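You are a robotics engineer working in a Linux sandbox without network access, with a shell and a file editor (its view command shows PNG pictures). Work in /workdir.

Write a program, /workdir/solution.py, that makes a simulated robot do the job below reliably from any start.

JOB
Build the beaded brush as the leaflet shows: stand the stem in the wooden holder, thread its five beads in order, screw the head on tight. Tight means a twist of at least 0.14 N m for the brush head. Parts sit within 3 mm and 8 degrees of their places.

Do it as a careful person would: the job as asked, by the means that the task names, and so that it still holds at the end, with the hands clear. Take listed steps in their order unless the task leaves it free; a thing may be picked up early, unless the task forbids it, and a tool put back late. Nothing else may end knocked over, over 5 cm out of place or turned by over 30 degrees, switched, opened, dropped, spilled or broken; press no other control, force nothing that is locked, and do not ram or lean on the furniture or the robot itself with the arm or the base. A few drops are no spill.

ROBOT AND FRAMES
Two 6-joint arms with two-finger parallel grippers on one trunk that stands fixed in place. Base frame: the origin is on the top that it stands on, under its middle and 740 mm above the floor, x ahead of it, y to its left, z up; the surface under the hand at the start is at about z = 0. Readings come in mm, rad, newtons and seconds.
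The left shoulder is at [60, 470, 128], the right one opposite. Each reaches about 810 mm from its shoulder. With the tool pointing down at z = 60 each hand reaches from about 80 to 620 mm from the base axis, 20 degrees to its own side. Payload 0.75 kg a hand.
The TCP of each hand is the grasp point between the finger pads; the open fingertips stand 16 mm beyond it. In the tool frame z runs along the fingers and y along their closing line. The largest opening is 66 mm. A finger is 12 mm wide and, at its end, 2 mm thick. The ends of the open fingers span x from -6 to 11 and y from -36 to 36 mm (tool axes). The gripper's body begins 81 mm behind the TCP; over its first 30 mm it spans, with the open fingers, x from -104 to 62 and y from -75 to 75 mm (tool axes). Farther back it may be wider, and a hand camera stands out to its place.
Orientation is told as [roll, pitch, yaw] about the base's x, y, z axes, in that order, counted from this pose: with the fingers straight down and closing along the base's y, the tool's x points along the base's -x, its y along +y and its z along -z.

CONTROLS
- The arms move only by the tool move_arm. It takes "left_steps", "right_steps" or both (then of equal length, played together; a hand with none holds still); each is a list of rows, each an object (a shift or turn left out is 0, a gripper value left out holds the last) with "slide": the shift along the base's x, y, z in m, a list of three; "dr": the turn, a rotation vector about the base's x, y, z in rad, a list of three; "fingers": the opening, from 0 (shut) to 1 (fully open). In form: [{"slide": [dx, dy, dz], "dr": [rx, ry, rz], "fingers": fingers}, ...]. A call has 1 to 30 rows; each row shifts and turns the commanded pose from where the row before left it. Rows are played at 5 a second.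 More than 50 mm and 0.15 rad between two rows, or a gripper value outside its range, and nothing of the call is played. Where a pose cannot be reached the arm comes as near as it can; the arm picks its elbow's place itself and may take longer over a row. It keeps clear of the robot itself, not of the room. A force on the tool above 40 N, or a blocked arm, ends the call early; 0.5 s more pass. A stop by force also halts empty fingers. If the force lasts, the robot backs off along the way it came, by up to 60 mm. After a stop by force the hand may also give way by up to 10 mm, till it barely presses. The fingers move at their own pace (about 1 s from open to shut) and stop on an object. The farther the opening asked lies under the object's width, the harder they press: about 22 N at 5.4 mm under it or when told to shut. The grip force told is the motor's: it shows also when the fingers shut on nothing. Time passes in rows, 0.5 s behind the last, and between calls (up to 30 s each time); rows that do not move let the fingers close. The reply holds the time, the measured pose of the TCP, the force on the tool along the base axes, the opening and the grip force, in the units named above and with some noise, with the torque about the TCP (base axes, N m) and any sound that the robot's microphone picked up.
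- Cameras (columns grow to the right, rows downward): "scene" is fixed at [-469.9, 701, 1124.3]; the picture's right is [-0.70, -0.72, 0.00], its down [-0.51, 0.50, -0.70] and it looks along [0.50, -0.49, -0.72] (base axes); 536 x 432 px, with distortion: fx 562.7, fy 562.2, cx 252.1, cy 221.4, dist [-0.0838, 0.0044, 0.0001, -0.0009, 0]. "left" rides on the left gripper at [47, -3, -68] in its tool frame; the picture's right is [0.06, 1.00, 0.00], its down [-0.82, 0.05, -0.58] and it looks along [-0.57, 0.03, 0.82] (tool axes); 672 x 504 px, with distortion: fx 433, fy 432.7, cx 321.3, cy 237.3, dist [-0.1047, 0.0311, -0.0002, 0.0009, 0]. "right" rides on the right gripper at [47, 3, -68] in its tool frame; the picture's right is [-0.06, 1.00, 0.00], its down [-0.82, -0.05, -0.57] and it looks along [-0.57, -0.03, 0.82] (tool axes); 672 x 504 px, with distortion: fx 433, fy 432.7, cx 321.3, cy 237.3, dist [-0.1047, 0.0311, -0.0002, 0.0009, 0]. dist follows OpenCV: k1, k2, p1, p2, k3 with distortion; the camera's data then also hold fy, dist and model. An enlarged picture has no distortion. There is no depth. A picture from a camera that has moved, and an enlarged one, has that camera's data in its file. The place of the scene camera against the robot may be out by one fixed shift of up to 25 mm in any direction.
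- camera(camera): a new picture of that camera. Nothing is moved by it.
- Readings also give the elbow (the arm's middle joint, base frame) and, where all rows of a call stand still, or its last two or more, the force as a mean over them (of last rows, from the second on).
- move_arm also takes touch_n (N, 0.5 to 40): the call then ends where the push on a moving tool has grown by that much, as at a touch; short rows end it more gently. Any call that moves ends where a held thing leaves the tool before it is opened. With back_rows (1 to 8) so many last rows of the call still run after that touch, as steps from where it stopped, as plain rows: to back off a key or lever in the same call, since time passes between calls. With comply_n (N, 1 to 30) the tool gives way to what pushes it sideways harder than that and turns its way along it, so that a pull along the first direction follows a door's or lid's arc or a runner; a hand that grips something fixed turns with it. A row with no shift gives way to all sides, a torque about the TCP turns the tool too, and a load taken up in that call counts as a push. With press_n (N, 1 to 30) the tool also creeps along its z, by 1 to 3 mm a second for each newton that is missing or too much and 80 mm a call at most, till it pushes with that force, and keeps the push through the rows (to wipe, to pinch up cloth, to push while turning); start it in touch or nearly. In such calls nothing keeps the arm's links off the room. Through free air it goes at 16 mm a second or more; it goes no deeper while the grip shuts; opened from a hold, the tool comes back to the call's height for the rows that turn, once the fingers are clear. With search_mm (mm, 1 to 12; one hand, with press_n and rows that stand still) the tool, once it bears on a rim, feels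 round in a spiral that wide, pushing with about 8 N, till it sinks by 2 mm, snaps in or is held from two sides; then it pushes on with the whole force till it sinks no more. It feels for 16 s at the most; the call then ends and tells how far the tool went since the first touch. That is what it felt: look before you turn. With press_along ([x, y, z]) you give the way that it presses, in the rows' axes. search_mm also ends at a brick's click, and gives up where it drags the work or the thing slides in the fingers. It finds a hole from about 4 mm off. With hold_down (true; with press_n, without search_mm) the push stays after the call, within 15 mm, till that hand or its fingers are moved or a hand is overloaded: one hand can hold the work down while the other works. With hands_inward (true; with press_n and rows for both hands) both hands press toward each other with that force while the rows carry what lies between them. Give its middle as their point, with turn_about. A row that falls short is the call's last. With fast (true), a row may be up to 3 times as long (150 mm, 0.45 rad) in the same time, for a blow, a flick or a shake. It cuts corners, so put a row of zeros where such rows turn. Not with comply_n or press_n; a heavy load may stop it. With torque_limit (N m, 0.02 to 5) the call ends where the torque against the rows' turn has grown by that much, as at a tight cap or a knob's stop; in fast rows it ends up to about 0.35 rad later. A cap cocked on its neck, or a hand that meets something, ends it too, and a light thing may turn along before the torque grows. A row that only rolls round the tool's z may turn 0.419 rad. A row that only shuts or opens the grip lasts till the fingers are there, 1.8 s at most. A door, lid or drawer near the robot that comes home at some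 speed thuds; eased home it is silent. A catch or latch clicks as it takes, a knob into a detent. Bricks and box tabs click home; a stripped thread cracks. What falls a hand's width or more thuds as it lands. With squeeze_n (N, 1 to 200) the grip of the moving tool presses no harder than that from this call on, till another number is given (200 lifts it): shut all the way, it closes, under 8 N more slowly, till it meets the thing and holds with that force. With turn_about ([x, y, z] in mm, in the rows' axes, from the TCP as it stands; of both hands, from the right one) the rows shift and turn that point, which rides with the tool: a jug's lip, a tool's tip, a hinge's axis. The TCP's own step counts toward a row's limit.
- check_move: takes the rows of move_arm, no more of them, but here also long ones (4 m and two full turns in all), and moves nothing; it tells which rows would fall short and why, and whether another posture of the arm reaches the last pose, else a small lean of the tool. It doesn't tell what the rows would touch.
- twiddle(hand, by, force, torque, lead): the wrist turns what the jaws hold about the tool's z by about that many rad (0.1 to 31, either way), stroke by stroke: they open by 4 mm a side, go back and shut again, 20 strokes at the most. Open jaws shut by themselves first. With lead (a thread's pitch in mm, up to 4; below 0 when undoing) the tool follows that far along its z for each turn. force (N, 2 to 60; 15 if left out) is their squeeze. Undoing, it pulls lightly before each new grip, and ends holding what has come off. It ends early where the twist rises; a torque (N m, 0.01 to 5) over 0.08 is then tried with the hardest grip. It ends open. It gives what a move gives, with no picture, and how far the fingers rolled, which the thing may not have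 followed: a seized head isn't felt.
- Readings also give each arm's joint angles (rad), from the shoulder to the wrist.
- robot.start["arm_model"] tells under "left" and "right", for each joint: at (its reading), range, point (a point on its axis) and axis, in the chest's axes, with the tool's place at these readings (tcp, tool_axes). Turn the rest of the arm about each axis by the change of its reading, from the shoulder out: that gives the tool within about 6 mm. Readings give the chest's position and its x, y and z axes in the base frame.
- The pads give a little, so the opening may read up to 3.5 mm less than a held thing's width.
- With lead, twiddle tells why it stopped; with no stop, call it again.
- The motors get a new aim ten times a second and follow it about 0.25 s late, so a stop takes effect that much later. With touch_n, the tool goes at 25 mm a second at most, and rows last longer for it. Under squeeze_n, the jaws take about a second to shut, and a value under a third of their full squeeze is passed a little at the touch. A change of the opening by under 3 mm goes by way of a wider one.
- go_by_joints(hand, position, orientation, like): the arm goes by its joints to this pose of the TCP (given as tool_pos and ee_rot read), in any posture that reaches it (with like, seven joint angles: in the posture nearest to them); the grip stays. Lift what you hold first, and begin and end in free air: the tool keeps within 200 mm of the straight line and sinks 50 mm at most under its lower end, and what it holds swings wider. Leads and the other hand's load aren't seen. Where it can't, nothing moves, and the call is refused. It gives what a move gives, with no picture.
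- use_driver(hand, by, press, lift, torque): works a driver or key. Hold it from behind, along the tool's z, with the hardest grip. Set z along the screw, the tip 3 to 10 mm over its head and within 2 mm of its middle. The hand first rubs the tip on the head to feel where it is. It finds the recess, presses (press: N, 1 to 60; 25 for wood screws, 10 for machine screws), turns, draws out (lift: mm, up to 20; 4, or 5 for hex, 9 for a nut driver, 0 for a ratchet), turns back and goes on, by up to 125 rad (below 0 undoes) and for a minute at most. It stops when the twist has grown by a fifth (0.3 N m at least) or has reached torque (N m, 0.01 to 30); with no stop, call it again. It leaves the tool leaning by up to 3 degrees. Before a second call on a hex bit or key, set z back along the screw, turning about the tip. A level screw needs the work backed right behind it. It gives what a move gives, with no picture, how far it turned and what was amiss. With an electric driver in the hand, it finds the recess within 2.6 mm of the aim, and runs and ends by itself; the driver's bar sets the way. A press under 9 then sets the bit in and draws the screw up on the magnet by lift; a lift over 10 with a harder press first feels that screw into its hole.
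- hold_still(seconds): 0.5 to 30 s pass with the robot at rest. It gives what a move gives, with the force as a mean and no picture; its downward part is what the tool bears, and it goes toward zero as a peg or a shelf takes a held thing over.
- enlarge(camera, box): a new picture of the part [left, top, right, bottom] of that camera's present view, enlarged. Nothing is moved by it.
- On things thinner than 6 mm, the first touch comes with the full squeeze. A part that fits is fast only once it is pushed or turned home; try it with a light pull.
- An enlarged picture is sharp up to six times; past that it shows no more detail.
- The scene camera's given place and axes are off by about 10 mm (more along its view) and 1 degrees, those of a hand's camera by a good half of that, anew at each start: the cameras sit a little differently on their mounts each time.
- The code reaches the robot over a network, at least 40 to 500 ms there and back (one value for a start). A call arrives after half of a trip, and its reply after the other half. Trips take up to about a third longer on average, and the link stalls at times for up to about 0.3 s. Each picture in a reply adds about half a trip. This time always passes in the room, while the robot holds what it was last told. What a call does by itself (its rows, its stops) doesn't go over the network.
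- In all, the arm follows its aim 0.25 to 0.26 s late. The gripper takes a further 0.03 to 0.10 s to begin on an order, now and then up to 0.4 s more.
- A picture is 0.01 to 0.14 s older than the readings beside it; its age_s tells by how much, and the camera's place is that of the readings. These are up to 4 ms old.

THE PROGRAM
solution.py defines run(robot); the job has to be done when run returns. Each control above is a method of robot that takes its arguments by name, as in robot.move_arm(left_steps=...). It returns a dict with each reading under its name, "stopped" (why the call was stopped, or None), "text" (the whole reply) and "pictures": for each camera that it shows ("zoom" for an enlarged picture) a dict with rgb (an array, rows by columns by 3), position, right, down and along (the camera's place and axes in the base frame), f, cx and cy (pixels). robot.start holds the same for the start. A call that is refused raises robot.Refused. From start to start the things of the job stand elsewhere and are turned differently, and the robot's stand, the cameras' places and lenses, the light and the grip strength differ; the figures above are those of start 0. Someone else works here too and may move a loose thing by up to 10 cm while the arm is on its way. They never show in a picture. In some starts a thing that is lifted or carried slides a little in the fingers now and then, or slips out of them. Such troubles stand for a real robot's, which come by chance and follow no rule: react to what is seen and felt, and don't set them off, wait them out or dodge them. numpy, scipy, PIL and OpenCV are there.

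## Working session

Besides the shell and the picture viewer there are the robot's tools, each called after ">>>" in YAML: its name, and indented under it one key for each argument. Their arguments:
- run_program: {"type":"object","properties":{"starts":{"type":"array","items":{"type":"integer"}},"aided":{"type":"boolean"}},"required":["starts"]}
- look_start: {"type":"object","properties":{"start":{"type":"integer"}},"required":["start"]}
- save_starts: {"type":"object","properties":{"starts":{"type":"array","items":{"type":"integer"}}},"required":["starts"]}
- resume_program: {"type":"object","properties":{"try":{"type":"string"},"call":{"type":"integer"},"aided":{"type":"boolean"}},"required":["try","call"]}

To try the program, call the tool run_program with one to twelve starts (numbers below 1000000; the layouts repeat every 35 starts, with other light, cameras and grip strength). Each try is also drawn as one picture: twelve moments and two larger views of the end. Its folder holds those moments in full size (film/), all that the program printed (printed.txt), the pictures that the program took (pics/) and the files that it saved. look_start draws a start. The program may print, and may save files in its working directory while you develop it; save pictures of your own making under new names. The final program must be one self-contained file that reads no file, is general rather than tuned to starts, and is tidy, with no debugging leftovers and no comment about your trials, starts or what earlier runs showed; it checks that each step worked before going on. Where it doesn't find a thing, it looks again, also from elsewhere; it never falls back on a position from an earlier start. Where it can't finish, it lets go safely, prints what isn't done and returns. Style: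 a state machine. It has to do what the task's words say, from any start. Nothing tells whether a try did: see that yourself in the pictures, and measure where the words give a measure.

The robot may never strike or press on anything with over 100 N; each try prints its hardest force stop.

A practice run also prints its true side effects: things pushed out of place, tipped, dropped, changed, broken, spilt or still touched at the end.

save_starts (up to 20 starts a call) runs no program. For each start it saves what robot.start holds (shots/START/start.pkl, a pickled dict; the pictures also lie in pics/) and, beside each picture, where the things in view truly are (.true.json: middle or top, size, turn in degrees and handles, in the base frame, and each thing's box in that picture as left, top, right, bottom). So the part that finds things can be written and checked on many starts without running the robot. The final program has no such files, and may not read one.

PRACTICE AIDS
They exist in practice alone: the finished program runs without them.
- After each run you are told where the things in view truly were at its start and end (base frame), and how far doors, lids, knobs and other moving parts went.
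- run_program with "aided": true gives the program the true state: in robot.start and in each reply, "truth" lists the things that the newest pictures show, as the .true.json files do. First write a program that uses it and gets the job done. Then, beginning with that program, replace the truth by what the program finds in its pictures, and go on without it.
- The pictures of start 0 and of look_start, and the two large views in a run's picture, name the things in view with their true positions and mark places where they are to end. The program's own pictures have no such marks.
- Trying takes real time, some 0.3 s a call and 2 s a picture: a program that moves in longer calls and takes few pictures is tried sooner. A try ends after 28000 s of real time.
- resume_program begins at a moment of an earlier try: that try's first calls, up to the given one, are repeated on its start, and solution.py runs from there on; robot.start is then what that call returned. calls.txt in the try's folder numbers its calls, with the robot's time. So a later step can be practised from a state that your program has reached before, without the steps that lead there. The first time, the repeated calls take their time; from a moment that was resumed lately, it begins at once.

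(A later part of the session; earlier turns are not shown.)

```bash
cd /workdir; wc -l src/*.py work/*.py; cat src/a_head.py src/b_kin.py src/c_shape.py
```

```text
    28 src/a_head.py
   115 src/b_kin.py
   227 src/c_shape.py
   193 src/d_view.py
   175 src/e_fit.py
   257 src/f_world.py
   256 src/g_plan.py
   142 src/h_arm.py
   368 src/i_job.py
    58 work/S.py
  1777 work/_sol.py
     6 work/an1.py
     7 work/an2.py
     7 work/build.py
    50 work/cal0.py
    11 work/col.py
    49 work/dev.py
    44 work/fing.py
    24 work/fit.py
    19 work/hyst.py
    28 work/kin.py
    51 work/lib.py
    44 work/pnp.py
    21 work/rec.py
    63 work/sfm.py
    16 work/sheet.py
     8 work/t1.py
    52 work/t10.py
    21 work/t11.py
    18 work/t12.py
    11 work/t13.py
     6 work/t14.py
    19 work/t15.py
    11 work/t16.py
    17 work/t17.py
    30 work/t18.py
     9 work/t2.py
    17 work/t3.py
    10 work/t4.py
    23 work/t5.py
    25 work/t6.py
     8 work/t7.py
    19 work/t8.py
     9 work/t9.py
    48 work/x1.py
    17 work/x2.py
    54 work/x3.py
    17 work/x4.py
    36 work/xlib.py
  4521 total
"""Build the beaded brush."""

import copy
from collections import Counter
from functools import cache, cached_property

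import cv2
import numpy as np
from numpy.linalg import norm
from scipy.optimize import least_squares
from scipy.sparse.csgraph import shortest_path
from scipy.spatial import ConvexHull
from scipy.spatial.transform import Rotation

# The parts in the leaflet's order.
ORDER = ("stem", "teal bead", "white bead", "pink bead", "gold bead", "purple bead", "head")
HEAD_DEPTH = 5.5        # mm that the head slides onto the rod before its thread takes
SCREW_HOVER = 40.0      # mm above its grip at which the hand is clear of the head
TIGHT = 0.14            # N m

UP = np.array([0.0, 0.0, 1.0])
HANDS = ("right", "left")
SIDE = {"right": 1, "left": -1}
SHOULDER = {"right": np.array([60.0, -470.0, 128.0]), "left": np.array([60.0, 470.0, 128.0])}
UPPER_ARM = np.array([59.55, 0.0, 300.0])
FOREARM = 300.0
WRIST_TO_TCP = 199.7
FINGERS_DOWN = np.diag([-1.0, 1.0, -1.0])
# --------------------------------------------------------------------------
# Geometry and kinematics
# --------------------------------------------------------------------------

def unit(v):
    v = np.asarray(v, float)
    return v / np.maximum(norm(v, axis=-1, keepdims=True), 1e-12)


def turn(vector):
    """Rotation matrix of a rotation vector."""
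    return cv2.Rodrigues(np.asarray(vector, float))[0]


def turn_vector(matrix):
    return Rotation.from_matrix(matrix).as_rotvec()


def turn_onto(a, b):
    """The smallest rotation that takes the direction a to b."""
    axis = np.cross(a, b)
    if norm(axis) < 1e-9:
        return np.eye(3) if np.dot(a, b) > 0 else turn(np.pi * unit(np.cross(a, [0.6, 0.8, 0.1])))
    return turn(unit(axis) * np.arctan2(norm(axis), np.dot(a, b)))


def angle_between(a, b):
    return np.arctan2(norm(np.cross(a, b)), np.dot(a, b))


def wrap(angle, period=2 * np.pi):
    return (angle + period / 2) % period - period / 2


def about(axis, angle):
    """Rotation about the x (0), y (1) or z (2) axis; angle may be an array."""
    angle = np.asarray(angle, float)
    i, j = (axis + 1) % 3, (axis + 2) % 3
    R = np.zeros(angle.shape + (3, 3))
    R[..., axis, axis] = 1
    R[..., i, i] = R[..., j, j] = np.cos(angle)
    R[..., j, i] = np.sin(angle)
    R[..., i, j] = -np.sin(angle)
    return R


def hand_axes(yaw, pitch=0.0):
    """Tool axes: the camera looks towards yaw; pitch swings the fingers that way."""
    return about(2, yaw) @ about(1, -pitch) @ FINGERS_DOWN


class Pose:
    """A frame: axes R (as columns) and origin p."""

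    def __init__(self, R, p):
        self.R, self.p = np.array(R, float), np.array(p, float)

    def __matmul__(self, other):
        return Pose(self.R @ other.R, self.place(other.p))

    def place(self, points):
        return np.asarray(points, float) @ self.R.T + self.p

    def local(self, points):
        return (np.asarray(points, float) - self.p) @ self.R

    def inverse(self):
        return Pose(self.R.T, -self.p @ self.R)

    def moved(self, shift):
        return Pose(self.R, self.p + shift)

    @property
    def axis(self):
        return self.R[:, 2]


def forward(hand, q):
    """Tool axes, TCP, wrist and elbow for joint angles q[..., 6]."""
    s, q = SIDE[hand], np.asarray(q, float)
    R = about(2, s * q[..., 0]) @ about(1, q[..., 1])
    elbow = SHOULDER[hand] + R @ UPPER_ARM
    R = R @ about(1, q[..., 2])
    wrist = elbow + FOREARM * R[..., 2]
    R = R @ about(2, s * q[..., 3]) @ about(1, q[..., 4]) @ about(2, s * q[..., 5])
    return R, wrist + WRIST_TO_TCP * R[..., 2], wrist, elbow


def inverse(hand, pose):
    """Joint angles (elbow up) for a tool pose; None where it is too far."""
    s = SIDE[hand]
    w = pose.p - WRIST_TO_TCP * pose.axis - SHOULDER[hand]
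    upper, offset = norm(UPPER_ARM), np.arctan2(UPPER_ARM[0], UPPER_ARM[2])
    cosine = (w @ w - upper ** 2 - FOREARM ** 2) / (2 * upper * FOREARM)
    if abs(cosine) > 1:
        return None
    bend, waist = np.arccos(cosine), np.arctan2(w[1], w[0])
    lean = (np.arctan2(np.hypot(w[0], w[1]), w[2])
            - np.arctan2(FOREARM * np.sin(bend), upper + FOREARM * cosine))
    M = (about(2, waist) @ about(1, lean + bend)).T @ pose.R
    return np.array([s * waist, lean - offset, bend + offset, s * np.arctan2(M[1, 2], M[0, 2]),
                     np.arccos(np.clip(M[2, 2], -1, 1)), s * np.arctan2(M[2, 1], -M[2, 0])])


def jacobian(hand, q):
    """Shift of the TCP (rows 0-2) and turn of the tool (rows 3-5) per joint."""
    R, p = forward(hand, np.vstack([q, q + 1e-5 * np.eye(6)]))[:2]
    return np.vstack([(p[1:] - p[0]).T, turn_vector(R[1:] @ R[0].T).T]) / 1e-5


def closest_point(origins, directions):
    """The point nearest to a bundle of rays, and its largest distance from them."""
    across = np.eye(3) - directions[:, :, None] * directions[:, None, :]
    point = np.linalg.solve(across.sum(0) + 1e-9 * np.eye(3), np.einsum("nij,nj->i", across, origins))
    return point, norm(np.einsum("nij,nj->ni", across, point - origins), axis=1).max()
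# --------------------------------------------------------------------------
# Shapes (mm)
# --------------------------------------------------------------------------

class Solid:
    """The convex hull of some corners."""

    def __init__(self, corners):
        self.corners = np.array(corners, float).reshape(-1, 3)
        self.middle = (self.corners.min(0) + self.corners.max(0)) / 2
        self.size = norm(self.corners - self.middle, axis=1).max()

    @cached_property
    def planes(self):
        return np.unique(ConvexHull(self.corners).equations.round(4), axis=0)

    def at(self, pose):
        solid = Solid(pose.place(self.corners))
        normals = self.planes[:, :3] @ pose.R.T
        solid.planes = np.column_stack([normals, self.planes[:, 3] - normals @ pose.p])
        return solid

    def distance(self, points):
        """Distance of points[n, 3] from the surface, rather too small near edges; below 0 inside."""
        return (self.planes[:, :3] @ points.T + self.planes[:, 3:]).max(0)

    def hides(self, eye, points, margin=0.0):
        """Whether the solid, grown by margin, lies between the eye and each of points[n, 3]."""
        sights, way = points - eye, self.middle - eye
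        hidden = sights @ way > 0 if way @ way > self.size ** 2 else np.ones(len(points), bool)
        hidden &= (sights @ way) ** 2 >= (way @ way - (self.size + margin) ** 2) * np.einsum("ij,ij->i", sights, sights)
        if hidden.any():
            outside = self.planes[:, :3] @ eye + self.planes[:, 3] - margin
            nearing = -self.planes[:, :3] @ sights[hidden].T / np.where(outside == 0, 1e-9, outside)[:, None]
            entry = nearing[outside > 0].min(0, initial=np.inf)
            hidden[hidden] = entry > nearing[outside <= 0].max(0, initial=1.0)
        return hidden


def rings(profile, sides):
    """Corners [ring, side] round the z axis for rows of (radius, height)."""
    angle = (np.arange(sides) + 0.5) * 2 * np.pi / sides
    return np.array([np.column_stack([r * np.cos(angle), r * np.sin(angle), np.full(sides, z)])
                     for r, z in profile])


def box(xs, ys, zs):
    return Solid([[x, y, z] for x in xs for y in ys for z in zs])


def column(radius, low, high):
    return Solid(rings([(radius / np.cos(np.pi / 12), low), (radius / np.cos(np.pi / 12), high)], 12))


class Shape:
    """A body round its z axis, from rows of (radius, height, colour from there upwards).

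    Its outline is always an edge in a picture; so are the rings named in creases, the long edges
    of a prism, the mouths of a bore and the edges of a fitting. It looks alike after a turn by period.
    """

    def __init__(self, profile, sides=48, creases=(), bore=0.0, fitting=None, period=0.0):
        outline = np.array([row[:2] for row in profile], float)
        grid = rings(outline, sides)
        self.corners, self.bore, self.fitting, self.period = grid.reshape(-1, 3), bore, fitting, period
        self.radius, self.low, self.high = outline[:, 0].max(), outline[0, 1], outline[-1, 1]
        self.solid = Solid(rings(outline * [1.02, 1], min(sides, 12)))
        along, up = np.roll(grid, -1, 1) - grid, grid[1:] - grid[:-1]
        faces = unit(np.cross(along[:-1], up))
        caps = np.broadcast_to(UP, (1, sides, 3))
        below, above = np.concatenate([-caps, faces]), np.concatenate([faces, caps])
        lines = [(grid[i, j], along[i, j], below[i, j], above[i, j]) for i in creases for j in range(sides)]
        if sides <= 12:
            lines += [(grid[i, j], up[i, j], faces[i, j - 1], faces[i, j])
                      for i in range(len(up)) for j in range(sides)]
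        if bore:
            lines += [(start, end - start, side * UP, side * UP) for side in (1, -1)
                      for start, end in loop(rings([(bore, side * (self.high - 0.4))], 16)[0])]
        self.lines = np.array(lines).reshape(-1, 4, 3).transpose(1, 0, 2)
        self.skin = self.make_skin(profile)

    @staticmethod
    def make_skin(profile):
        """Evenly spread points on the surface, with their normals, per colour."""
        rows = [(0, profile[0][1], profile[0][2]), *profile, (0, profile[-1][1], None)]
        skin, step = {}, max(row[0] for row in profile) / 3.5
        for (r0, z0, colour), (r1, z1, _) in zip(rows, rows[1:]):
            count = int(np.hypot(r1 - r0, z1 - z0) / step + 0.7)
            for share in (np.arange(count) + 0.5) / max(count, 1):
                radius = 0.93 * (r0 + share * (r1 - r0))
                if radius > 3.5:
                    ring = rings([(radius, z0 + share * (z1 - z0))], int(6.3 * radius / step))[0]
                    normals = unit(unit(ring * [1, 1, 0]) * (z1 - z0) + UP * (r0 - r1))
                    skin.setdefault(colour, []).append(np.stack([ring, normals], 1))
        return {colour: np.concatenate(points) for colour, points in skin.items()}

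    def edges(self, eye, count):
        """Points and tangents of the edges that show from an eye (in the shape's frame)."""
        found = [outline_of(self.corners, eye, count)]
        step = norm(np.diff(found[0][0], axis=0), axis=1).mean()
        start, run, left, right = self.lines
        sight = unit(eye - start)
        shown = np.minimum((left * sight).sum(1), (right * sight).sum(1)) > 0.15
        if shown.any():
            found.append(spread_over(start[shown], run[shown], step))
        if self.fitting:
            points, tangents = self.fitting.edges(eye, count)
            shown = ~self.solid.hides(eye, points, -0.5)
            found.append((points[shown], tangents[shown]))
        return tuple(np.vstack(each) for each in zip(*found))

    def lowest(self, pose):
        return pose.place(self.corners)[:, 2].min()


def spread_over(starts, runs, step):
    """Points about step apart on some straight lines, with the lines' directions."""
    lengths = norm(runs, axis=1)
    ends = np.cumsum(lengths)
    marks = np.arange(step / 2, lengths.sum(), step)
    i = np.searchsorted(ends, marks).clip(max=len(ends) - 1)
    return starts[i] + runs[i] * (1 - (ends[i] - marks) / lengths[i])[:, None], unit(runs[i])


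def outline_of(corners, eye, count):
    """Points and tangents of the outline of a convex body, seen from an eye."""
    local = (corners - eye) @ turn_onto(UP, unit(corners.mean(0) - eye))
    flat = 1000 * local[:, :2] / local[:, 2:].clip(1.0)
    hull = cv2.convexHull(flat.astype(np.float32), returnPoints=False).ravel()
    runs = corners[np.roll(hull, -1)] - corners[hull]
    return spread_over(corners[hull], runs, norm(runs, axis=1).sum() / count)


def bead(colour, half, **facets):
    """A bead from the upper half of its profile."""
    rows = [(r, -z, colour) for r, z in half[::-1] if z] + [(r, z, colour) for r, z in half]
    return Shape(rows, bore=2.65, **facets)


def disc(radius, height):
    return [(radius - 2.2 + 2.2 * np.cos(a), height / 2 - 2.2 + 2.2 * np.sin(a)) for a in np.linspace(0, np.pi / 2, 5)]


class Wire:
    """Straight edges, given by their ends."""

    def __init__(self, ends):
        self.ends = np.array(ends, float)

    def edges(self, eye, count):
        runs = self.ends[:, 1] - self.ends[:, 0]
        return spread_over(self.ends[:, 0], runs, norm(runs, axis=1).sum() / count)


def loop(corners):
    return np.stack([corners, np.roll(corners, -1, 0)], 1)


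def rectangle(xs, ys, z):
    return box(xs, ys, [z]).corners[[0, 1, 3, 2]]


# The stem's frame lies in the middle of its hexagonal foot; the tip's at the rod's end.
STEM_TIP = 106.0
ROD = Shape([(2, 18, "steel"), (2, STEM_TIP, "steel")], 16)
TIP = Shape([(2, -20, "steel"), (2, -6.2, "steel"), (2, -1, "steel"), (1, 0, "steel")], 24, creases=(1,))

# The holder's socket, and the brass plate by which it is screwed down.
SOCKET_DEPTH = 14.0
SOCKET_AND_PLATE = Wire(np.vstack([loop(rings([(12.45, 12)], 6)[0]), loop(rectangle((-53, 53), (-12, 12), -10))]))

BALL = [(10.5, 0), (10.42, 1.9), (10.17, 3.4), (9.76, 4.7), (9.2, 5.9), (8.48, 6.9), (7.61, 7.8), (6.61, 8.57),
        (5.8, 9)]
SHAPES = {
    "teal bead": bead("teal", BALL),
    "white bead": bead("pale", disc(11, 13)),
    "pink bead": bead("pink", [(11.5, 4.8), (7.15, 10)], sides=12, creases=(1, 2), period=np.pi / 6),
    "gold bead": bead("gold", disc(11, 12)),
    "purple bead": bead("purple", BALL),
    "orange bead": bead("orange", BALL),
    "black bead": bead("dark", disc(11, 13)),
    "stem": Shape([(10.4, -18, "brown"), (10.4, 15, "brown"), (7.6, 18, "brown")], 6, creases=(1, 2),
                  fitting=ROD, period=np.pi / 3),
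    "head": Shape([(10, -34.5, "brown"), (13, -23.5, "brown"), (13, -6.5, "dark"), (13.5, 17.5, "pale"),
                   (12.8, 25, "pale"), (9.3, 30.5, "pale"), (4, 33, "pale")], creases=(2, 3)),
    "holder": Shape([(34, -12, "brown"), (34, 9, "brown"), (33.1, 11.1, "brown"), (31, 12, "brown")],
                    fitting=SOCKET_AND_PLATE, period=np.pi),
    "trunk": Shape([(50, -20, "dark"), (50, 20, "dark")]),
}

# The leaflet's frame lies under its middle, with x towards its back.
PANEL = np.array([(-95, -210, 0), (-95, 210, 0), (29, 210, 265), (29, -210, 265)])

# Half the length, half the width and the height of the two boards.
BOARDS = {"flat board": (100, 50, 10), "stem board": (65, 35, 18)}
HOLE_FLOOR = 6.0

# What each thing fills, in its own frame.
BODIES = {name: [shape.solid] for name, shape in SHAPES.items()}
BODIES.update({name: [box((-x, x), (-y, y), (0, z))] for name, (x, y, z) in BOARDS.items()})
BODIES["leaflet"] = [Solid([*PANEL, (97, -210, 0), (97, 210, 0)])]
BODIES["stem"] += [column(4, 18, STEM_TIP)]
BODIES["holder"] += [box((-53, 53), (-12, 12), (-12, -10)), box((-48, 48), (-5, 5), (-12, -6))]
BODIES["trunk"] += [column(37, 20, 85), Solid(rings([(26, 20), (32, 500)], 8) - [[[0, 0, 0]], [[100, 0, 0]]])]
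BODIES["flat board"] += [column(3, 10, 17).at(Pose(np.eye(3), [x, 25 if x % 50 else -25, 0]))
                         for x in range(-75, 76, 25)]
BODIES["arm"] = [column(100, 0, 25), column(65, 0, 170)]

# The gripper, in the tool's frame. A part is held at PAD.
PAD = np.array([4.0, 0.0, 10.0])
FINGERTIPS = np.array([4.95, 0.0, 16.0])
FINGER = Solid([(-0.4, 0, 16), (10.3, 0, 16), (9.6, 1.9, 16), (-0.4, 1.9, 16),
                (-21.1, 5.5, -45), (22, 5.5, -45), (22.2, 27.3, -45), (-21, 27.3, -45)])
KNUCKLE = box((-30, 30), (5, 28), (-81, -45))
HOUSING = [box((-24, 24), (-75, 75), (-112, -81)), box((-35, 30), (-35, 35), (-230, -112)),
           box((-112, -35), (-30, 30), (-150, -100)), box((24, 66), (-12, 12), (-95, -66))]


def finger_places(opening):
    return [Pose(np.diag([1, side, 1]), [0, side * opening / 2, 0]) for side in (1, -1)]


def finger_edges(opening):
    """The edges by which the ends of the fingers show in their camera."""
    ends = np.array([[(-0.4, 0, 16), (10.3, 0, 16)], [(-0.4, 0, 16), (-7.2, 1.8, -4)],
                     [(9.6, 1.9, 16), (12.7, 8.2, 1)]])
    return Wire(np.vstack([place.place(ends) for place in finger_places(opening)]))
```

```bash
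cd /workdir; cat src/d_view.py src/e_fit.py
```

```text
# --------------------------------------------------------------------------
# Cameras and pictures
# --------------------------------------------------------------------------

class Rig:
    """What turns one arm's joint readings into true poses of its tool and camera.

    errors: six joint offsets, the shift of the arm's base and the turn of the camera on its mount.
    fingertips: the point between the fingertips, in the camera's frame.
    """

    SPREAD = np.array([0.03] * 3 + [0.06] * 3 + [6.0] * 3 + [0.01] * 3)

    def __init__(self, hand, start):
        self.hand = hand
        self.lens = start["pictures"][hand]
        tool = Pose(np.array(start["arm_model"][hand]["tool_axes"]).T, start[hand + "_tool_pos"])
        self.told_mount = tool.inverse() @ self.told_camera(self.lens)
        self.errors = np.zeros(12)
        self.fingertips = self.told_mount.local(FINGERTIPS)
        self.gains = np.ones(3)

    @staticmethod
    def told_camera(picture):
        axes = np.column_stack([picture["right"], picture["down"], picture["along"]])
        return Pose(Rotation.from_matrix(axes).as_matrix(), picture["position"])

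    def mount(self, errors=None):
        R = turn((self.errors if errors is None else errors)[9:]) @ self.told_mount.R
        return Pose(R, FINGERTIPS - R @ self.fingertips)

    def tool(self, q):
        R, p = forward(self.hand, q + self.errors[:6])[:2]
        return Pose(R, p + self.errors[6:9])

    def joints(self, pose):
        """The readings at which the tool truly has this pose, or None."""
        q = inverse(self.hand, pose.moved(-self.errors[6:9]))
        return None if q is None else q - self.errors[:6]

    def cameras(self, q, errors):
        """Axes and places of the camera for many readings at once."""
        R, p = forward(self.hand, q + errors[:6])[:2]
        mount = self.mount(errors)
        return R @ mount.R, p + errors[6:9] + R @ mount.p

    def balance(self, views):
        """Set the colour gains so that the table's colour comes out as (1, 1, 1)."""
        table = np.array([150, 0, 0]) + grid((150, 6), (400, 6), (0, 1))
        rgb = np.concatenate([sample(cv2.blur(view.rgb, (5, 5)), view.project(table[view.sees(table)]))
                              for view in views])
        rgb = rgb[rgb.min(1) > 40].astype(float)
        chroma = np.log(rgb[:, [0, 2]] / rgb[:, 1:2])
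        centre = np.median(chroma, 0)
        for radius in (0.2, 0.1, 0.06, 0.06):
            centre = np.median(chroma[norm(chroma - centre, axis=1) < radius], 0)
        level = np.median(rgb[norm(chroma - centre, axis=1) < 0.06, 1])
        self.gains = 1 / (level * np.exp([centre[0], 0, centre[1]]))


def ramp(x, zero, one):
    return np.clip((x - zero) / (one - zero), 0, 1)


# Warmth, green tint and brightness, from red, green and blue.
OPPONENTS = np.array([[1, 0, -1], [-0.5, 1, -0.5], [0.3, 0.5, 0.2]], np.float32)

# How well a pixel fits a colour, from the logarithms of these three against the table's.
COLOURS = {
    "teal": lambda w, t, b: ramp(t, 0.1, 0.25) * ramp(w, -0.05, -0.2),
    "purple": lambda w, t, b: ramp(t, -0.12, -0.28) * ramp(w + 0.2 * t, 0.15, 0.05),
    "pink": lambda w, t, b: ramp(t, -0.12, -0.25) * ramp(w + 0.2 * t, 0.1, 0.25) * ramp(b, -1.6, -1.2),
    "gold": lambda w, t, b: ramp(t - 0.165 * w, -0.02, 0.02) * ramp(w, 0.45, 0.75),
    "orange": lambda w, t, b: ramp(w, 1.05, 1.3) * ramp(t - 0.17 * w, 0, -0.04) * ramp(t, 0.03, 0.08),
    "wood": lambda w, t, b: ramp(w, 0.4, 0.55) * ramp(abs(t - 0.11 * w), 0.07, 0.04) * ramp(b, -1.1, -0.8),
    "brown": lambda w, t, b: ramp(w, 0.3, 0.55) * ramp(t - 0.04 * w, 0.01, -0.02) * ramp(t, -0.2, -0.12),
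    "pale": lambda w, t, b: (ramp(w + 0.25 * b.clip(0, 0.5), 0.14, 0.24) * ramp(w, 0.62, 0.5)
                             * ramp(abs(t), 0.1, 0.06) * ramp(b, -0.7, -0.3)),
    "dark": lambda w, t, b: ramp(b, -0.25, -0.6) * ramp(w, 0.05, 0.15) * ramp(w, 0.7, 0.5),
    "table": lambda w, t, b: ramp(abs(w), 0.17, 0.1) * ramp(abs(t), 0.09, 0.05) * ramp(b, -1.2, -0.9),
}


def sample(image, uv):
    """Bilinear values of an image at the pixels uv[..., 2]; 0 outside."""
    flat = np.asarray(uv, np.float32).reshape(-1, 2)
    flat = np.clip(np.pad(flat, ((0, 256 - len(flat) % 256), (0, 0))), -9, 9999).reshape(-1, 256, 2)
    values = cv2.remap(image, flat, None, cv2.INTER_LINEAR).reshape((-1,) + image.shape[2:])
    return values[:uv.size // 2].reshape(uv.shape[:-1] + image.shape[2:])


class View:
    """A picture of a hand's camera, free of distortion, with the arm's readings."""

    MARGIN = 20

    def __init__(self, rig, picture, opening):
        self.rig, self.opening = rig, opening
        self.q = inverse(rig.hand, rig.told_camera(picture) @ rig.told_mount.inverse())
        self.f = picture["f"]
        self.centre = np.array([picture["cx"], picture["cy"]], float)
        self.rgb = np.asarray(picture["rgb"], np.uint8)
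        self.frame = np.ones(self.rgb.shape[:2], np.float32)
        if "dist" in picture:
            lens = np.array([[self.f, 0, self.centre[0]], [0, picture["fy"], self.centre[1]], [0, 0, 1]])
            self.centre += self.MARGIN
            ideal = np.array([[self.f, 0, self.centre[0]], [0, self.f, self.centre[1]], [0, 0, 1]])
            size = tuple(n + 2 * self.MARGIN for n in self.rgb.shape[1::-1])
            maps = cv2.initUndistortRectifyMap(lens, np.array(picture["dist"], float), None, ideal, size,
                                               cv2.CV_32FC1)
            self.rgb = cv2.remap(self.rgb, *maps, cv2.INTER_CUBIC, borderMode=cv2.BORDER_REPLICATE)
            self.frame = cv2.remap(self.frame, *maps, cv2.INTER_NEAREST)
        self.frame = cv2.erode(self.frame, np.ones((7, 7)), borderValue=0)
        self.maps = {}
        self.place()

    def place(self, tool=None):
        """Take the poses of the tool and the camera from the rig as it is now, or from a given tool."""
        self.tool = tool or self.rig.tool(self.q)
        self.camera = self.tool @ self.rig.mount()
        self.fingers = [solid.at(self.tool @ side) for side in finger_places(self.opening)
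                        for solid in (FINGER, KNUCKLE)]
        return self

    @cached_property
    def image(self):
        return cv2.GaussianBlur(self.rgb.astype(np.float32), (0, 0), 0.8) * self.rig.gains.astype(np.float32)

    @cached_property
    def colours(self):
        colours = cv2.transform(np.log(self.image + 0.04), OPPONENTS)
        coarse = colours[::8, ::8].reshape(-1, 3)
        table = coarse[COLOURS["table"](*coarse.T) > 0.5]
        if len(table) > 200:
            colours[..., 2] -= np.clip(np.median(table[:, 2]), -0.4, 0.4)
        return colours

    def likeness(self, colour):
        if colour not in self.maps:
            self.maps[colour] = COLOURS[colour](*cv2.split(self.colours)).astype(np.float32) * self.frame
        return self.maps[colour]

    def project(self, points):
        local = self.camera.local(points)
        return self.centre + self.f * local[..., :2] / np.maximum(local[..., 2:], 1.0)

    def rays(self, uv):
        xy = (np.asarray(uv, float) - self.centre) / self.f
        return unit(np.concatenate([xy, np.ones(xy.shape[:-1] + (1,))], -1)) @ self.camera.R.T

    def on_level(self, uv, z):
        """Where the rays through these pixels meet the height z."""
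        eye, rays = self.camera.p, self.rays(uv)
        return eye + rays * ((z - eye[2]) / np.minimum(rays[..., 2:], -0.02))

    def scale(self, points):
        """Pixels per mm at some points."""
        return self.f / np.maximum(self.camera.local(points)[..., 2], 1.0)

    def sees(self, points, blockers=()):
        """Which points lie in the picture, and neither behind a finger nor behind a blocker."""
        seen = sample(self.frame, self.project(points)) > 0.99
        for solid in [*self.fingers, *blockers]:
            if seen.any():
                seen[seen] = ~solid.hides(self.camera.p, points[seen], 0.6)
        return seen

    def across(self, points, tangents):
        """The pixels of some edge points, and the directions across the edges there."""
        uv = self.project(points)
        return uv, unit(self.project(points + 0.01 * tangents) - uv)[..., ::-1] * [1, -1]

    def contrast(self, points, tangents, width):
        """How clearly (0 to 1) the colours differ on the two sides of some edge points."""
        uv, normals = self.across(points, tangents)
        step = sample(self.colours, uv + width * normals) - sample(self.colours, uv - width * normals)
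        step = norm(step * [1.2, 2.0, 1.0], axis=-1)
        return step / (step + 0.25)

    def find_edges(self, uv, normals, reach):
        """How far along the normals the clearest edge lies, within reach pixels, and how clear it is."""
        offsets = np.arange(-np.ceil(reach) - 1, np.ceil(reach) + 1.1, 0.5)
        lines = uv[:, None] + offsets[:, None] * normals[:, None]
        aside = normals[:, None, ::-1] * [1.5, -1.5]
        profile = sum(sample(self.image, lines + k * aside) for k in (-1, 0, 1)) / 3
        slope = norm((profile[:, 2:] - profile[:, :-2]) @ OPPONENTS.T * [1.2, 2.0, 1.0], axis=-1)
        slope /= profile.mean((1, 2))[:, None] + 0.15
        offsets, rows = offsets[1:-1], np.arange(len(uv))
        peak = (slope[:, 1:-1] >= slope[:, :-2]) & (slope[:, 1:-1] > slope[:, 2:])
        best = (peak * slope[:, 1:-1] * np.exp(-0.7 * (offsets[1:-1] / reach) ** 2)).argmax(1) + 1
        before, top, after = (slope[rows, best + k] for k in (-1, 0, 1))
        fine = np.clip(0.25 * (after - before) / np.maximum(2 * top - before - after, 1e-6), -0.25, 0.25)
        return offsets[best] + fine, top / (top + 0.03) * peak[rows, best - 1]
# --------------------------------------------------------------------------
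# Fitting shapes to pictures
# --------------------------------------------------------------------------

def shown_edges(view, shape, pose, blockers=(), above=-np.inf, count=80):
    """The edge points of a shape that a view shows, with their tangents, in the base frame."""
    points, tangents = shape.edges(pose.local(view.camera.p), count)
    points, tangents = pose.place(points), tangents @ pose.R.T
    seen = view.sees(points, blockers) & (points[:, 2] > above)
    return points[seen], tangents[seen]


def grid(*axes):
    """All points of a grid, from (reach, step) for each axis."""
    marks = [np.arange(-int(reach / step), int(reach / step) + 1) * step for reach, step in axes]
    return np.stack(np.meshgrid(*marks, indexing="ij"), -1).reshape(-1, len(axes))


def best_by_edges(views, shape, poses, shifts, width=0.4, **limits):
    """Of these poses, each with each shift, the one whose edges show best; and its score."""
    best = poses[0], 0.0
    for pose in poses:
        total, count = np.zeros(len(shifts)), 12
        for view in views:
            points, tangents = shown_edges(view, shape, pose, count=48, **limits)
            if len(points):
                reach = max(1.3, width * view.scale(pose.p))
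                total += view.contrast(points + shifts[:, None], tangents, reach).sum(1)
                count += len(points)
        if total.max() / count > best[1]:
            best = pose.moved(shifts[total.argmax()]), total.max() / count
    return best


def refine(views, shape, pose, spread, reaches=(1.2, 0.8, 0.5, 0.35), **limits):
    """Move a pose till the shape's edges lie on those in the views.

    spread says how far it may be expected to go: three shifts and three turns in the base frame.
    Returns the pose and the share of its edges that were found.
    """
    first, weights, share = pose, 1 / np.square(np.maximum(spread, 1e-6)), 0.0
    for reach in reaches:
        rows, gaps, clear, noise = [], [], [], []
        for view in views:
            points, tangents = shown_edges(view, shape, pose, **limits)
            if len(points) < 5:
                continue
            uv, normals = view.across(points, tangents)
            scale = view.scale(points)
            offsets, clearness = view.find_edges(uv, normals, max(2.0, reach * scale.mean()))
            depthwise = -(normals * (uv - view.centre)).sum(1) / view.f
            across = np.column_stack([normals, depthwise]) @ view.camera.R.T
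            rows.append(np.hstack([across, np.cross(points - pose.p, across)]))
            gaps.append(offsets / scale)
            clear.append(clearness)
            noise.append(np.hypot(0.6 / scale, 0.25 * reach))
        if not rows:
            return pose, 0.0
        rows, gaps, clear, noise = (np.concatenate(x) for x in (rows, gaps, clear, noise))
        gone, step = np.r_[pose.p - first.p, turn_vector(pose.R @ first.R.T)], np.zeros(6)
        for tolerance in (4.0, 2.5, 1.5, 1.5):
            trust = clear / (1 + ((gaps - rows @ step) / (tolerance * noise)) ** 2) ** 2
            weighted = rows.T * (0.2 * trust / noise ** 2)
            step = np.linalg.solve(weighted @ rows + np.diag(weights), weighted @ gaps - weights * gone)
        pose, share = Pose(turn(step[3:]) @ pose.R, pose.p + step[:3]), trust.mean()
    return pose, share


def blobs(view, colour):
    """Middles and areas of the patches of a colour, and how much paper lies round each."""
    mask = cv2.morphologyEx(np.uint8(view.likeness(colour) > 0.5), cv2.MORPH_CLOSE, np.ones((3, 3)))
    mask = cv2.morphologyEx(mask, cv2.MORPH_OPEN, np.ones((3, 3)))
    found = []
    for contour in cv2.findContours(mask, cv2.RETR_CCOMP, cv2.CHAIN_APPROX_SIMPLE)[0]:
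        hull = cv2.convexHull(contour)
        moments = cv2.moments(hull)
        if moments["m00"] > 25 and cv2.contourArea(contour, oriented=True) < 0:
            middle = np.array([moments["m10"], moments["m01"]]) / moments["m00"]
            around = middle + 1.8 * np.sqrt(moments["m00"] / np.pi) * rings([(1, 0)], 24)[0, :, :2]
            found.append((middle, moments["m00"], sample(view.likeness("pale"), around).mean()))
    return found


def sightings(view, colour, height, area, sizes=(0.25, 2.0)):
    """Pixels and places of the patches that could be a thing of about this area (mm2) at this height."""
    found = []
    for middle, pixels, paper in blobs(view, colour):
        place = view.on_level(middle, height)
        slant = view.rays(middle) @ view.camera.axis
        size = pixels * slant / view.scale(place) ** 2 / area
        if sizes[0] < size < sizes[1] and paper < 0.65 and on_table(place):
            found.append((middle, place))
    return found


def on_table(place):
    return -130 < place[0] < 680 and abs(place[1]) < 560


def colour_match(views, shape, axes, places, blockers=(), doubt=0.3):
    """For many poses of a shape: how well (up to 1) all its colours show in the views.

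    doubt counts as so many views against each pose, which weighs down those that are seen little.
    """
    fit, shown = np.zeros((2, len(shape.skin), len(places)))
    for view in views:
        ends = places + 0.7 * shape.high * axes[:, :, 2]
        rows = np.nonzero(view.sees(places, blockers) | view.sees(ends, blockers))[0]
        if not len(rows):
            continue
        R, p = axes[rows].transpose(0, 2, 1), places[rows, None]
        for i, (colour, skin) in enumerate(shape.skin.items()):
            points = skin[:, 0] @ R + p
            facing = ((skin[:, 1] @ R) * unit(view.camera.p - points)).sum(-1)
            weight = facing * (facing > 0.25)
            weight /= weight.sum(1, keepdims=True) + 1e-9
            weight[weight > 0] *= view.sees(points[weight > 0], blockers)
            likeness = sample(view.likeness(colour), view.project(points))
            if len(shape.skin) == 1:
                ring = rings([(1.3 * np.hypot(shape.radius, 0.5 * shape.high), 0)], 16)[0] @ view.camera.R.T
                likeness -= sample(view.likeness(colour), view.project(p + ring)).mean(1, keepdims=True)
            fit[i, rows] += (weight * likeness).sum(1)
            shown[i, rows] += weight.sum(1)
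    return np.exp(np.log((fit / (shown + doubt)).clip(0.01)).mean(0))


def find_fingertips(views):
    """Measure where the camera sits against the fingertips, which show alike in all these views."""
    view = copy.copy(views[0])
    view.image = np.mean([each.image for each in views], 0)
    view.colours = cv2.transform(np.log(view.image + 0.04), OPPONENTS)
    view.fingers = []
    edges = finger_edges(view.opening)
    pose = view.tool
    for reach, step in ((21, 1.4), (2, 0.4)):
        pose = best_by_edges([view], edges, [pose], grid(*[(reach, step)] * 3), width=step)[0]
    pose, share = refine([view], edges, pose, [3] * 3 + [0.01] * 3)
    if share > 0.4:
        view.rig.fingertips = view.camera.local(pose.place(FINGERTIPS))
    return share > 0.4


def adjust(rigs, marks):
    """Find the rigs' errors from marks seen in many views.

    marks: {name: (place, heights that it may have, [(view, pixel), ...])}. Returns their places.
    """
    names = list(marks)
    seen = [(i, view, uv) for i, name in enumerate(names) for view, uv in marks[name][2]]
    groups = []
    for rig in rigs:
        own = [(i, view.q, (uv - view.centre) / view.f) for i, view, uv in seen if view.rig is rig]
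        groups.append([np.array(column) for column in zip(*own)])

    def misses(x):
        places, out = x[24:].reshape(-1, 3), []
        for rig, errors, group in zip(rigs, x[:24].reshape(2, 12), groups):
            if group:
                R, p = rig.cameras(group[1], errors)
                local = np.einsum("nji,nj->ni", R, places[group[0]] - p)
                out.append(((local[:, :2] / local[:, 2:] - group[2]) / 0.0015).ravel())
        heights = [min(abs(place[2] - z) for z in marks[name][1]) for name, place in zip(names, places)]
        return np.concatenate([*out, np.array(heights) / 0.7])

    def residuals(x, tolerance):
        miss = misses(x)
        return np.r_[np.sign(miss) * tolerance * np.sqrt(np.log1p((miss / tolerance) ** 2)), x[:24] / spread[:24]]

    x = np.concatenate([rig.errors for rig in rigs] + [marks[name][0] for name in names])
    spread = np.r_[Rig.SPREAD, Rig.SPREAD, np.full(3 * len(names), 10.0)]
    for tolerance in (30, 6, 1.5):
        x = least_squares(residuals, x, x_scale=spread, args=(tolerance,), max_nfev=30, ftol=1e-4).x
    for rig, errors in zip(rigs, x[:24].reshape(2, 12)):
        rig.errors = errors
    return dict(zip(names, x[24:].reshape(-1, 3)))
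```

```bash
cd /workdir; cat src/f_world.py
```

```text
# --------------------------------------------------------------------------
# What is on the table
# --------------------------------------------------------------------------

def first_marks(views):
    """The things of a colour of their own, found in the views of rigs that are still far off."""
    marks = {}
    for name, area in (("teal bead", 330), ("purple bead", 330), ("pink bead", 380), ("orange bead", 330),
                       ("holder", 3800)):
        colour, height = next(iter(SHAPES[name].skin)), SHAPES[name].high
        seen = [(view, uv, place) for view in views
                for uv, place in sightings(view, colour, height, area, sizes=(0.6, 1.5))]
        if seen:
            places = np.array([place for _, _, place in seen])
            near = norm(places[:, None] - places, axis=2) < 60
            group = np.nonzero(near[near.sum(1).argmax()])[0]
            if len(group) > 1:
                marks[name] = np.median(places[group], 0), (height, height + 10), [seen[i][:2] for i in group]
    return marks


def flat(x, y, yaw, z=0.0):
    return Pose(about(2, yaw), [x, y, z])


def best_flat_pose(views, colour, points, weights, start, stages, blockers=()):
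    """The place and yaw at which points of weight 1 show a colour and those of weight -1 the table.

    stages: (reach, step) of the shifts and (reach, step) of the yaw, from coarse to fine.
    """
    best = np.array(start, float)
    for shift, yaw in stages:
        poses = best + grid(shift, shift, yaw)
        places = points @ about(2, poses[:, 2]).transpose(0, 2, 1) + poses[:, None] * [1, 1, 0]
        score, shown = np.zeros(len(poses)), np.ones(len(poses))
        for view in views:
            free = view.frame.copy()
            for solid in [*view.fingers, *blockers]:
                if view.camera.local(solid.corners)[:, 2].min() > 1:
                    cv2.fillConvexPoly(free, cv2.convexHull(view.project(solid.corners).astype(np.int32)), 0)
            signs = cv2.blur((view.likeness(colour) - view.likeness("table")) * free, (5, 5))
            values = sample(signs, view.project(places)) * weights
            score += np.where(values < 0, 2 * values, values).sum(1)
            shown += abs(values).sum(1)
        best = poses[score.argmax()]
    return flat(*best), (score / shown)[score.argmax()]


def find_leaflet(views):
    row = np.linspace(PANEL[0] + [0, 4, 0], PANEL[1] - [0, 4, 0], 9)
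    rise = np.array([0.02, 0.08, 0.16, 0.3, 0.5, 0.75])[:, None, None] * (PANEL[3] - PANEL[0])
    paper = (row + rise).reshape(-1, 3)
    table = np.vstack([row - [7, 0, 0], (PANEL[:2] * [1, 1.025, 1] + rise[:3]).reshape(-1, 3)])
    points, weights = np.vstack([paper, table]), np.r_[np.ones(len(paper)), -1.5 * np.ones(len(table))]
    stages = [((300, 30), (0.6, 0.2)), ((48, 8), (0.2, 0.05)), ((10, 2), (0.045, 0.015))]
    pose, score = best_flat_pose(views, "pale", points, weights, (470, 0, 0), stages)
    return pose if score > 0.5 else None


def ground_map(views, colour, height, blockers, step=5):
    """The places on the table, and how well all views agree on a colour there at some height."""
    xs, ys = np.arange(-100, 620, step), np.arange(-480, 480, step)
    places = np.stack(np.meshgrid(xs, ys, [height], indexing="ij"), -1)[:, :, 0].astype(float)
    total, count = np.zeros(places.shape[:2]), np.full(places.shape[:2], 0.3)
    for view in views:
        seen = view.sees(places, blockers)
        total += seen * sample(view.likeness(colour), view.project(places))
        count += seen
    return places, total / count


def find_boards(views, blockers):
    """The poses of the two wooden boards, by their sizes; a board that is not seen is left out."""
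    places, wood = ground_map(views, "wood", 14, blockers)
    boards = {}
    for name, (length, width, height) in BOARDS.items():
        half, best = np.array([length, width]), (0, None)
        for yaw in np.arange(0, np.pi, np.pi / 18):
            inside = np.all(abs(grid((120, 5), (120, 5)) @ about(2, yaw)[:2, :2]) < half, 1).reshape(49, 49)
            cover = cv2.filter2D(wood, -1, inside / inside.sum(), borderType=cv2.BORDER_CONSTANT)
            if cover.max() > best[0]:
                best = cover.max(), (*places.reshape(-1, 3)[cover.argmax(), :2], yaw)
        if best[0] < 0.3:
            continue
        rim = Wire(loop(rectangle((-length, length), (-width, width), height))).edges(None, 40)[0]
        outward = np.where(abs(rim[:, :2]) > half - 0.01, np.sign(rim[:, :2]), 0) @ np.eye(2, 3)
        points = np.vstack([rim - 4 * outward, rim + 4 * outward - height * UP])
        stages = [((12, 3), (0.15, 0.05)), ((3, 1), (0.045, 0.015))]
        boards[name] = best_flat_pose(views, "wood", points, np.repeat([1, -1], len(rim)), best[1], stages,
                                      blockers)[0]
        wood[np.all(abs(boards[name].local(places)[..., :2]) < half + 8, -1)] = 0
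    return boards


def attitudes(tilts, spins=(0.0,), steps=24):
    """Axes that lean by each tilt towards all sides, each turned about itself by each spin."""
    return np.array([about(2, way) @ about(1, tilt) @ about(2, spin) for tilt in tilts for spin in spins
                     for way in (np.arange(steps) * 2 * np.pi / steps if tilt else [0.0])])


def ways_to_rest(name):
    """How a thing may rest: the colour and area of a patch on it, how far along its axis that patch
    lies from its middle, how high it is, and the thing's possible axes."""
    upright, lying = attitudes([0]), attitudes([np.pi / 2])
    if name == "head":
        return [("pale", 600, 22, 56.5, upright), ("pale", 500, 22, 15, lying),
                ("pale", 500, 22, 25, attitudes([1.35]))]
    if name == "stem":
        return [("brown", 450, 6, 24, upright), ("brown", 600, 0, 10, lying)]
    return [(next(iter(SHAPES[name].skin)), 3800 if name == "holder" else 350, 0, SHAPES[name].high, upright)]


def centre_by_colour(views, shape, pose, blockers, reach, doubt=0.3):
    """Shift a pose by up to about reach to where the shape's colours show best; also gives the score."""
    for step in (reach / 2, reach / 5):
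        places = pose.p + grid(*[(2.1 * step, step)] * 3)
        scores = colour_match(views, shape, np.repeat(pose.R[None], len(places), 0), places, blockers, doubt)
        pose = Pose(pose.R, places[scores.argmax()])
    return pose, scores.max()


def levelled(pose):
    """The same round thing, its frame turned about its axis till the y axis lies level."""
    x, y, z = pose.axis
    return Pose(about(2, np.arctan2(y, x)) @ about(1, np.arccos(np.clip(z, -1, 1))), pose.p)


def study(name, views, rough, blockers):
    """The exact pose of a thing in close views, and the share of its edges that were found."""
    shape = SHAPES[name]
    spins = np.arange(0, shape.period, np.pi / 18) if shape.period else [0.0]
    if "bead" in name:
        groups = [attitudes([0], spins), attitudes([np.pi / 2], spins[::2]),
                  attitudes([0.35, 0.65, 0.95, 1.25], spins[::2])]
    elif rough.axis[2] > 0.95:
        groups = [attitudes([0], spins)]
    else:
        ways = np.arange(0, 2 * np.pi, 0.08) if name == "stem" else np.arange(-0.3, 0.31, 0.1)
        groups = [[about(2, way) @ rough.R @ about(2, spin) for way in ways for spin in spins[::2]]]
    fits = []
    for group in groups:
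        pose = best_by_edges(views, shape, [Pose(R, rough.p) for R in group], grid(*[(2.4, 1.2)] * 3), 0.8,
                             blockers=blockers)[0]
        standing = pose.axis[2] > 0.999
        spread = [2, 2, 2, *[0.01 if standing else 0.12] * 2, 0.1]
        pose, share = refine(views, shape, pose, spread, blockers=blockers)
        fits.append((share + 0.03 * standing, pose, share))
    pose, share = max(fits, key=lambda fit: fit[0])[1:]
    return (pose if shape.period else levelled(pose)), share


def sharpen(name, views, pose, blockers, reach):
    """Measure the pose of a thing anew, which is known to within reach. Also gives its share of edges."""
    shape, tilt = SHAPES[name], 0.01 if pose.axis[2] > 0.998 else 0.08
    pose = best_by_edges(views, shape, [pose], grid(*[(reach, 1.0)] * 3), 0.7, blockers=blockers)[0]
    return refine(views, shape, pose, [2, 2, 2, tilt, tilt, 0.08], blockers=blockers)


def find_load(name, views, hold):
    """The pose of a held part in the tool's frame, which may have slid; and its share of edges."""
    shape = SHAPES[name]
    swings = [Pose(about(1, angle), PAD - about(1, angle) @ PAD) @ hold for angle in np.arange(-0.6, 0.61, 0.06)]
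    slid = best_by_edges(views, shape, swings, grid((8, 0.8), (0, 1), (8, 0.8)), 0.5)[0]
    fits = [refine(views, shape, pose, [2, 0.5, 2, 0.06, 0.1, 0.06]) for pose in (hold, slid)]
    return fits[0] if fits[0][1] > fits[1][1] - 0.03 else fits[1]


def find_tip(views, place, shown):
    """Where the rod ends, near a place, and its share of edges. So many mm of the rod show."""
    limits = {"above": place[2] - min(shown, 15)}
    pose = best_by_edges(views, TIP, [flat(*place[:2], 0, place[2])], grid((8, 0.5), (8, 0.5), (4, 0.8)), 0.35,
                         **limits)[0]
    limits["above"] += pose.p[2] - place[2]
    pose, share = refine(views, TIP, pose, [1, 1, 1, 0.01, 0.01, 0], (0.6, 0.4, 0.3), **limits)
    return pose.p, share


class World:
    """The poses of the things on the table, as far as they are known."""

    LOOSE = ("head", "stem", "pink bead", "teal bead", "purple bead", "orange bead", "gold bead", "white bead",
             "black bead")

    def __init__(self):
        self.poses = {}

    def solids(self, without=()):
        things = [(name, pose) for name, pose in self.poses.items() if name not in without]
        things += [("arm", flat(*SHOULDER[hand][:2], 0)) for hand in HANDS]
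        return [solid.at(pose) for name, pose in things for solid in BODIES[name]]

    def blockers(self, without=()):
        """The larger solids, which may hide a thing from a camera."""
        return [solid.at(pose.moved(-2 * UP)) for name, pose in self.poses.items() if name not in without
                for solid in BODIES[name][:3 if name == "trunk" else 1]]

    def level(self, place):
        """The height of what a loose thing would stand on at a place."""
        for name in ("holder", *BOARDS):
            if name in self.poses:
                body = BODIES[name][0].at(self.poses[name])
                if body.distance(np.array([[*place[:2], body.middle[2]]]))[0] < 0:
                    return body.corners[:, 2].max()
        return 0.0

    def put(self, name, pose):
        """Note a pose, set down on what the thing rests on."""
        level = 0.0 if name == "holder" else self.level(pose.p)
        levels = HOLE_FLOOR if name == "stem" and level == BOARDS["stem board"][2] else 0.0, level
        self.poses[name] = pose.moved(min(np.array(levels) - SHAPES[name].lowest(pose), key=abs) * UP)

    def guesses(self, name, views):
        """Poses (axes and places) that a thing could have, by the patches of colour in the views."""
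        axes, places = [np.zeros((0, 3, 3))], [np.zeros((0, 3))]
        for colour, area, offset, height, turns in ways_to_rest(name):
            found = []
            for view in views:
                for pixel, place in sightings(view, colour, height, area):
                    place = view.on_level(pixel, height + self.level(view.on_level(pixel, height + 10)))
                    if all(norm(place - other) > 2.5 for other in found):
                        found.append(place)
                        axes.append(turns)
                        places.append(place - offset * turns[:, :, 2])
        return np.concatenate(axes), np.concatenate(places)

    def locate(self, name, views):
        """The likeliest rough pose of a thing in some views, or None."""
        shape, blockers, doubt = SHAPES[name], self.blockers([name]), 0.2 + 0.08 * len(views)
        poses = [self.poses[name]] if name in self.poses else []
        if name == "stem" and "stem board" in self.poses:
            poses += [self.poses["stem board"] @ flat(x, 0, 0, HOLE_FLOOR - shape.low) for x in (-30, 30)]
        axes, places = self.guesses(name, views)
        free = np.all([solid.distance(places) > 0 for solid in blockers], 0)
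        axes, places = axes[free], places[free]
        scores = colour_match(views, shape, axes, places, blockers, doubt)
        for _ in range(3):
            if scores.max(initial=0) > 0.05:
                poses.append(Pose(axes[scores.argmax()], places[scores.argmax()]))
                scores[norm(places - poses[-1].p, axis=1) < 15] = 0
        fits = [centre_by_colour(views, shape, pose, blockers, 4.0, doubt) for pose in poses]
        pose, score = max(fits, key=lambda fit: fit[1], default=(None, 0.0))
        return pose if score > 0.2 else None

    def take_stock(self, views, fitted):
        """Find all things but the fitted parts in the views of a survey."""
        loose = [name for name in self.LOOSE if name not in fitted]
        for name in loose + list(BOARDS):
            self.poses.pop(name, None)
        self.poses["trunk"] = refine(views, SHAPES["trunk"], flat(0, 0, 0, 20), [4, 4, 0, 0, 0, 0], (5, 3, 2))[0]
        leaflet = find_leaflet(views)
        if leaflet:
            self.poses["leaflet"] = leaflet
        self.poses.update(find_boards(views, self.blockers()))
        for name in ["holder"] * ("holder" not in self.poses) + loose:
            pose = self.locate(name, views)
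            if pose:
                self.put(name, pose)
```

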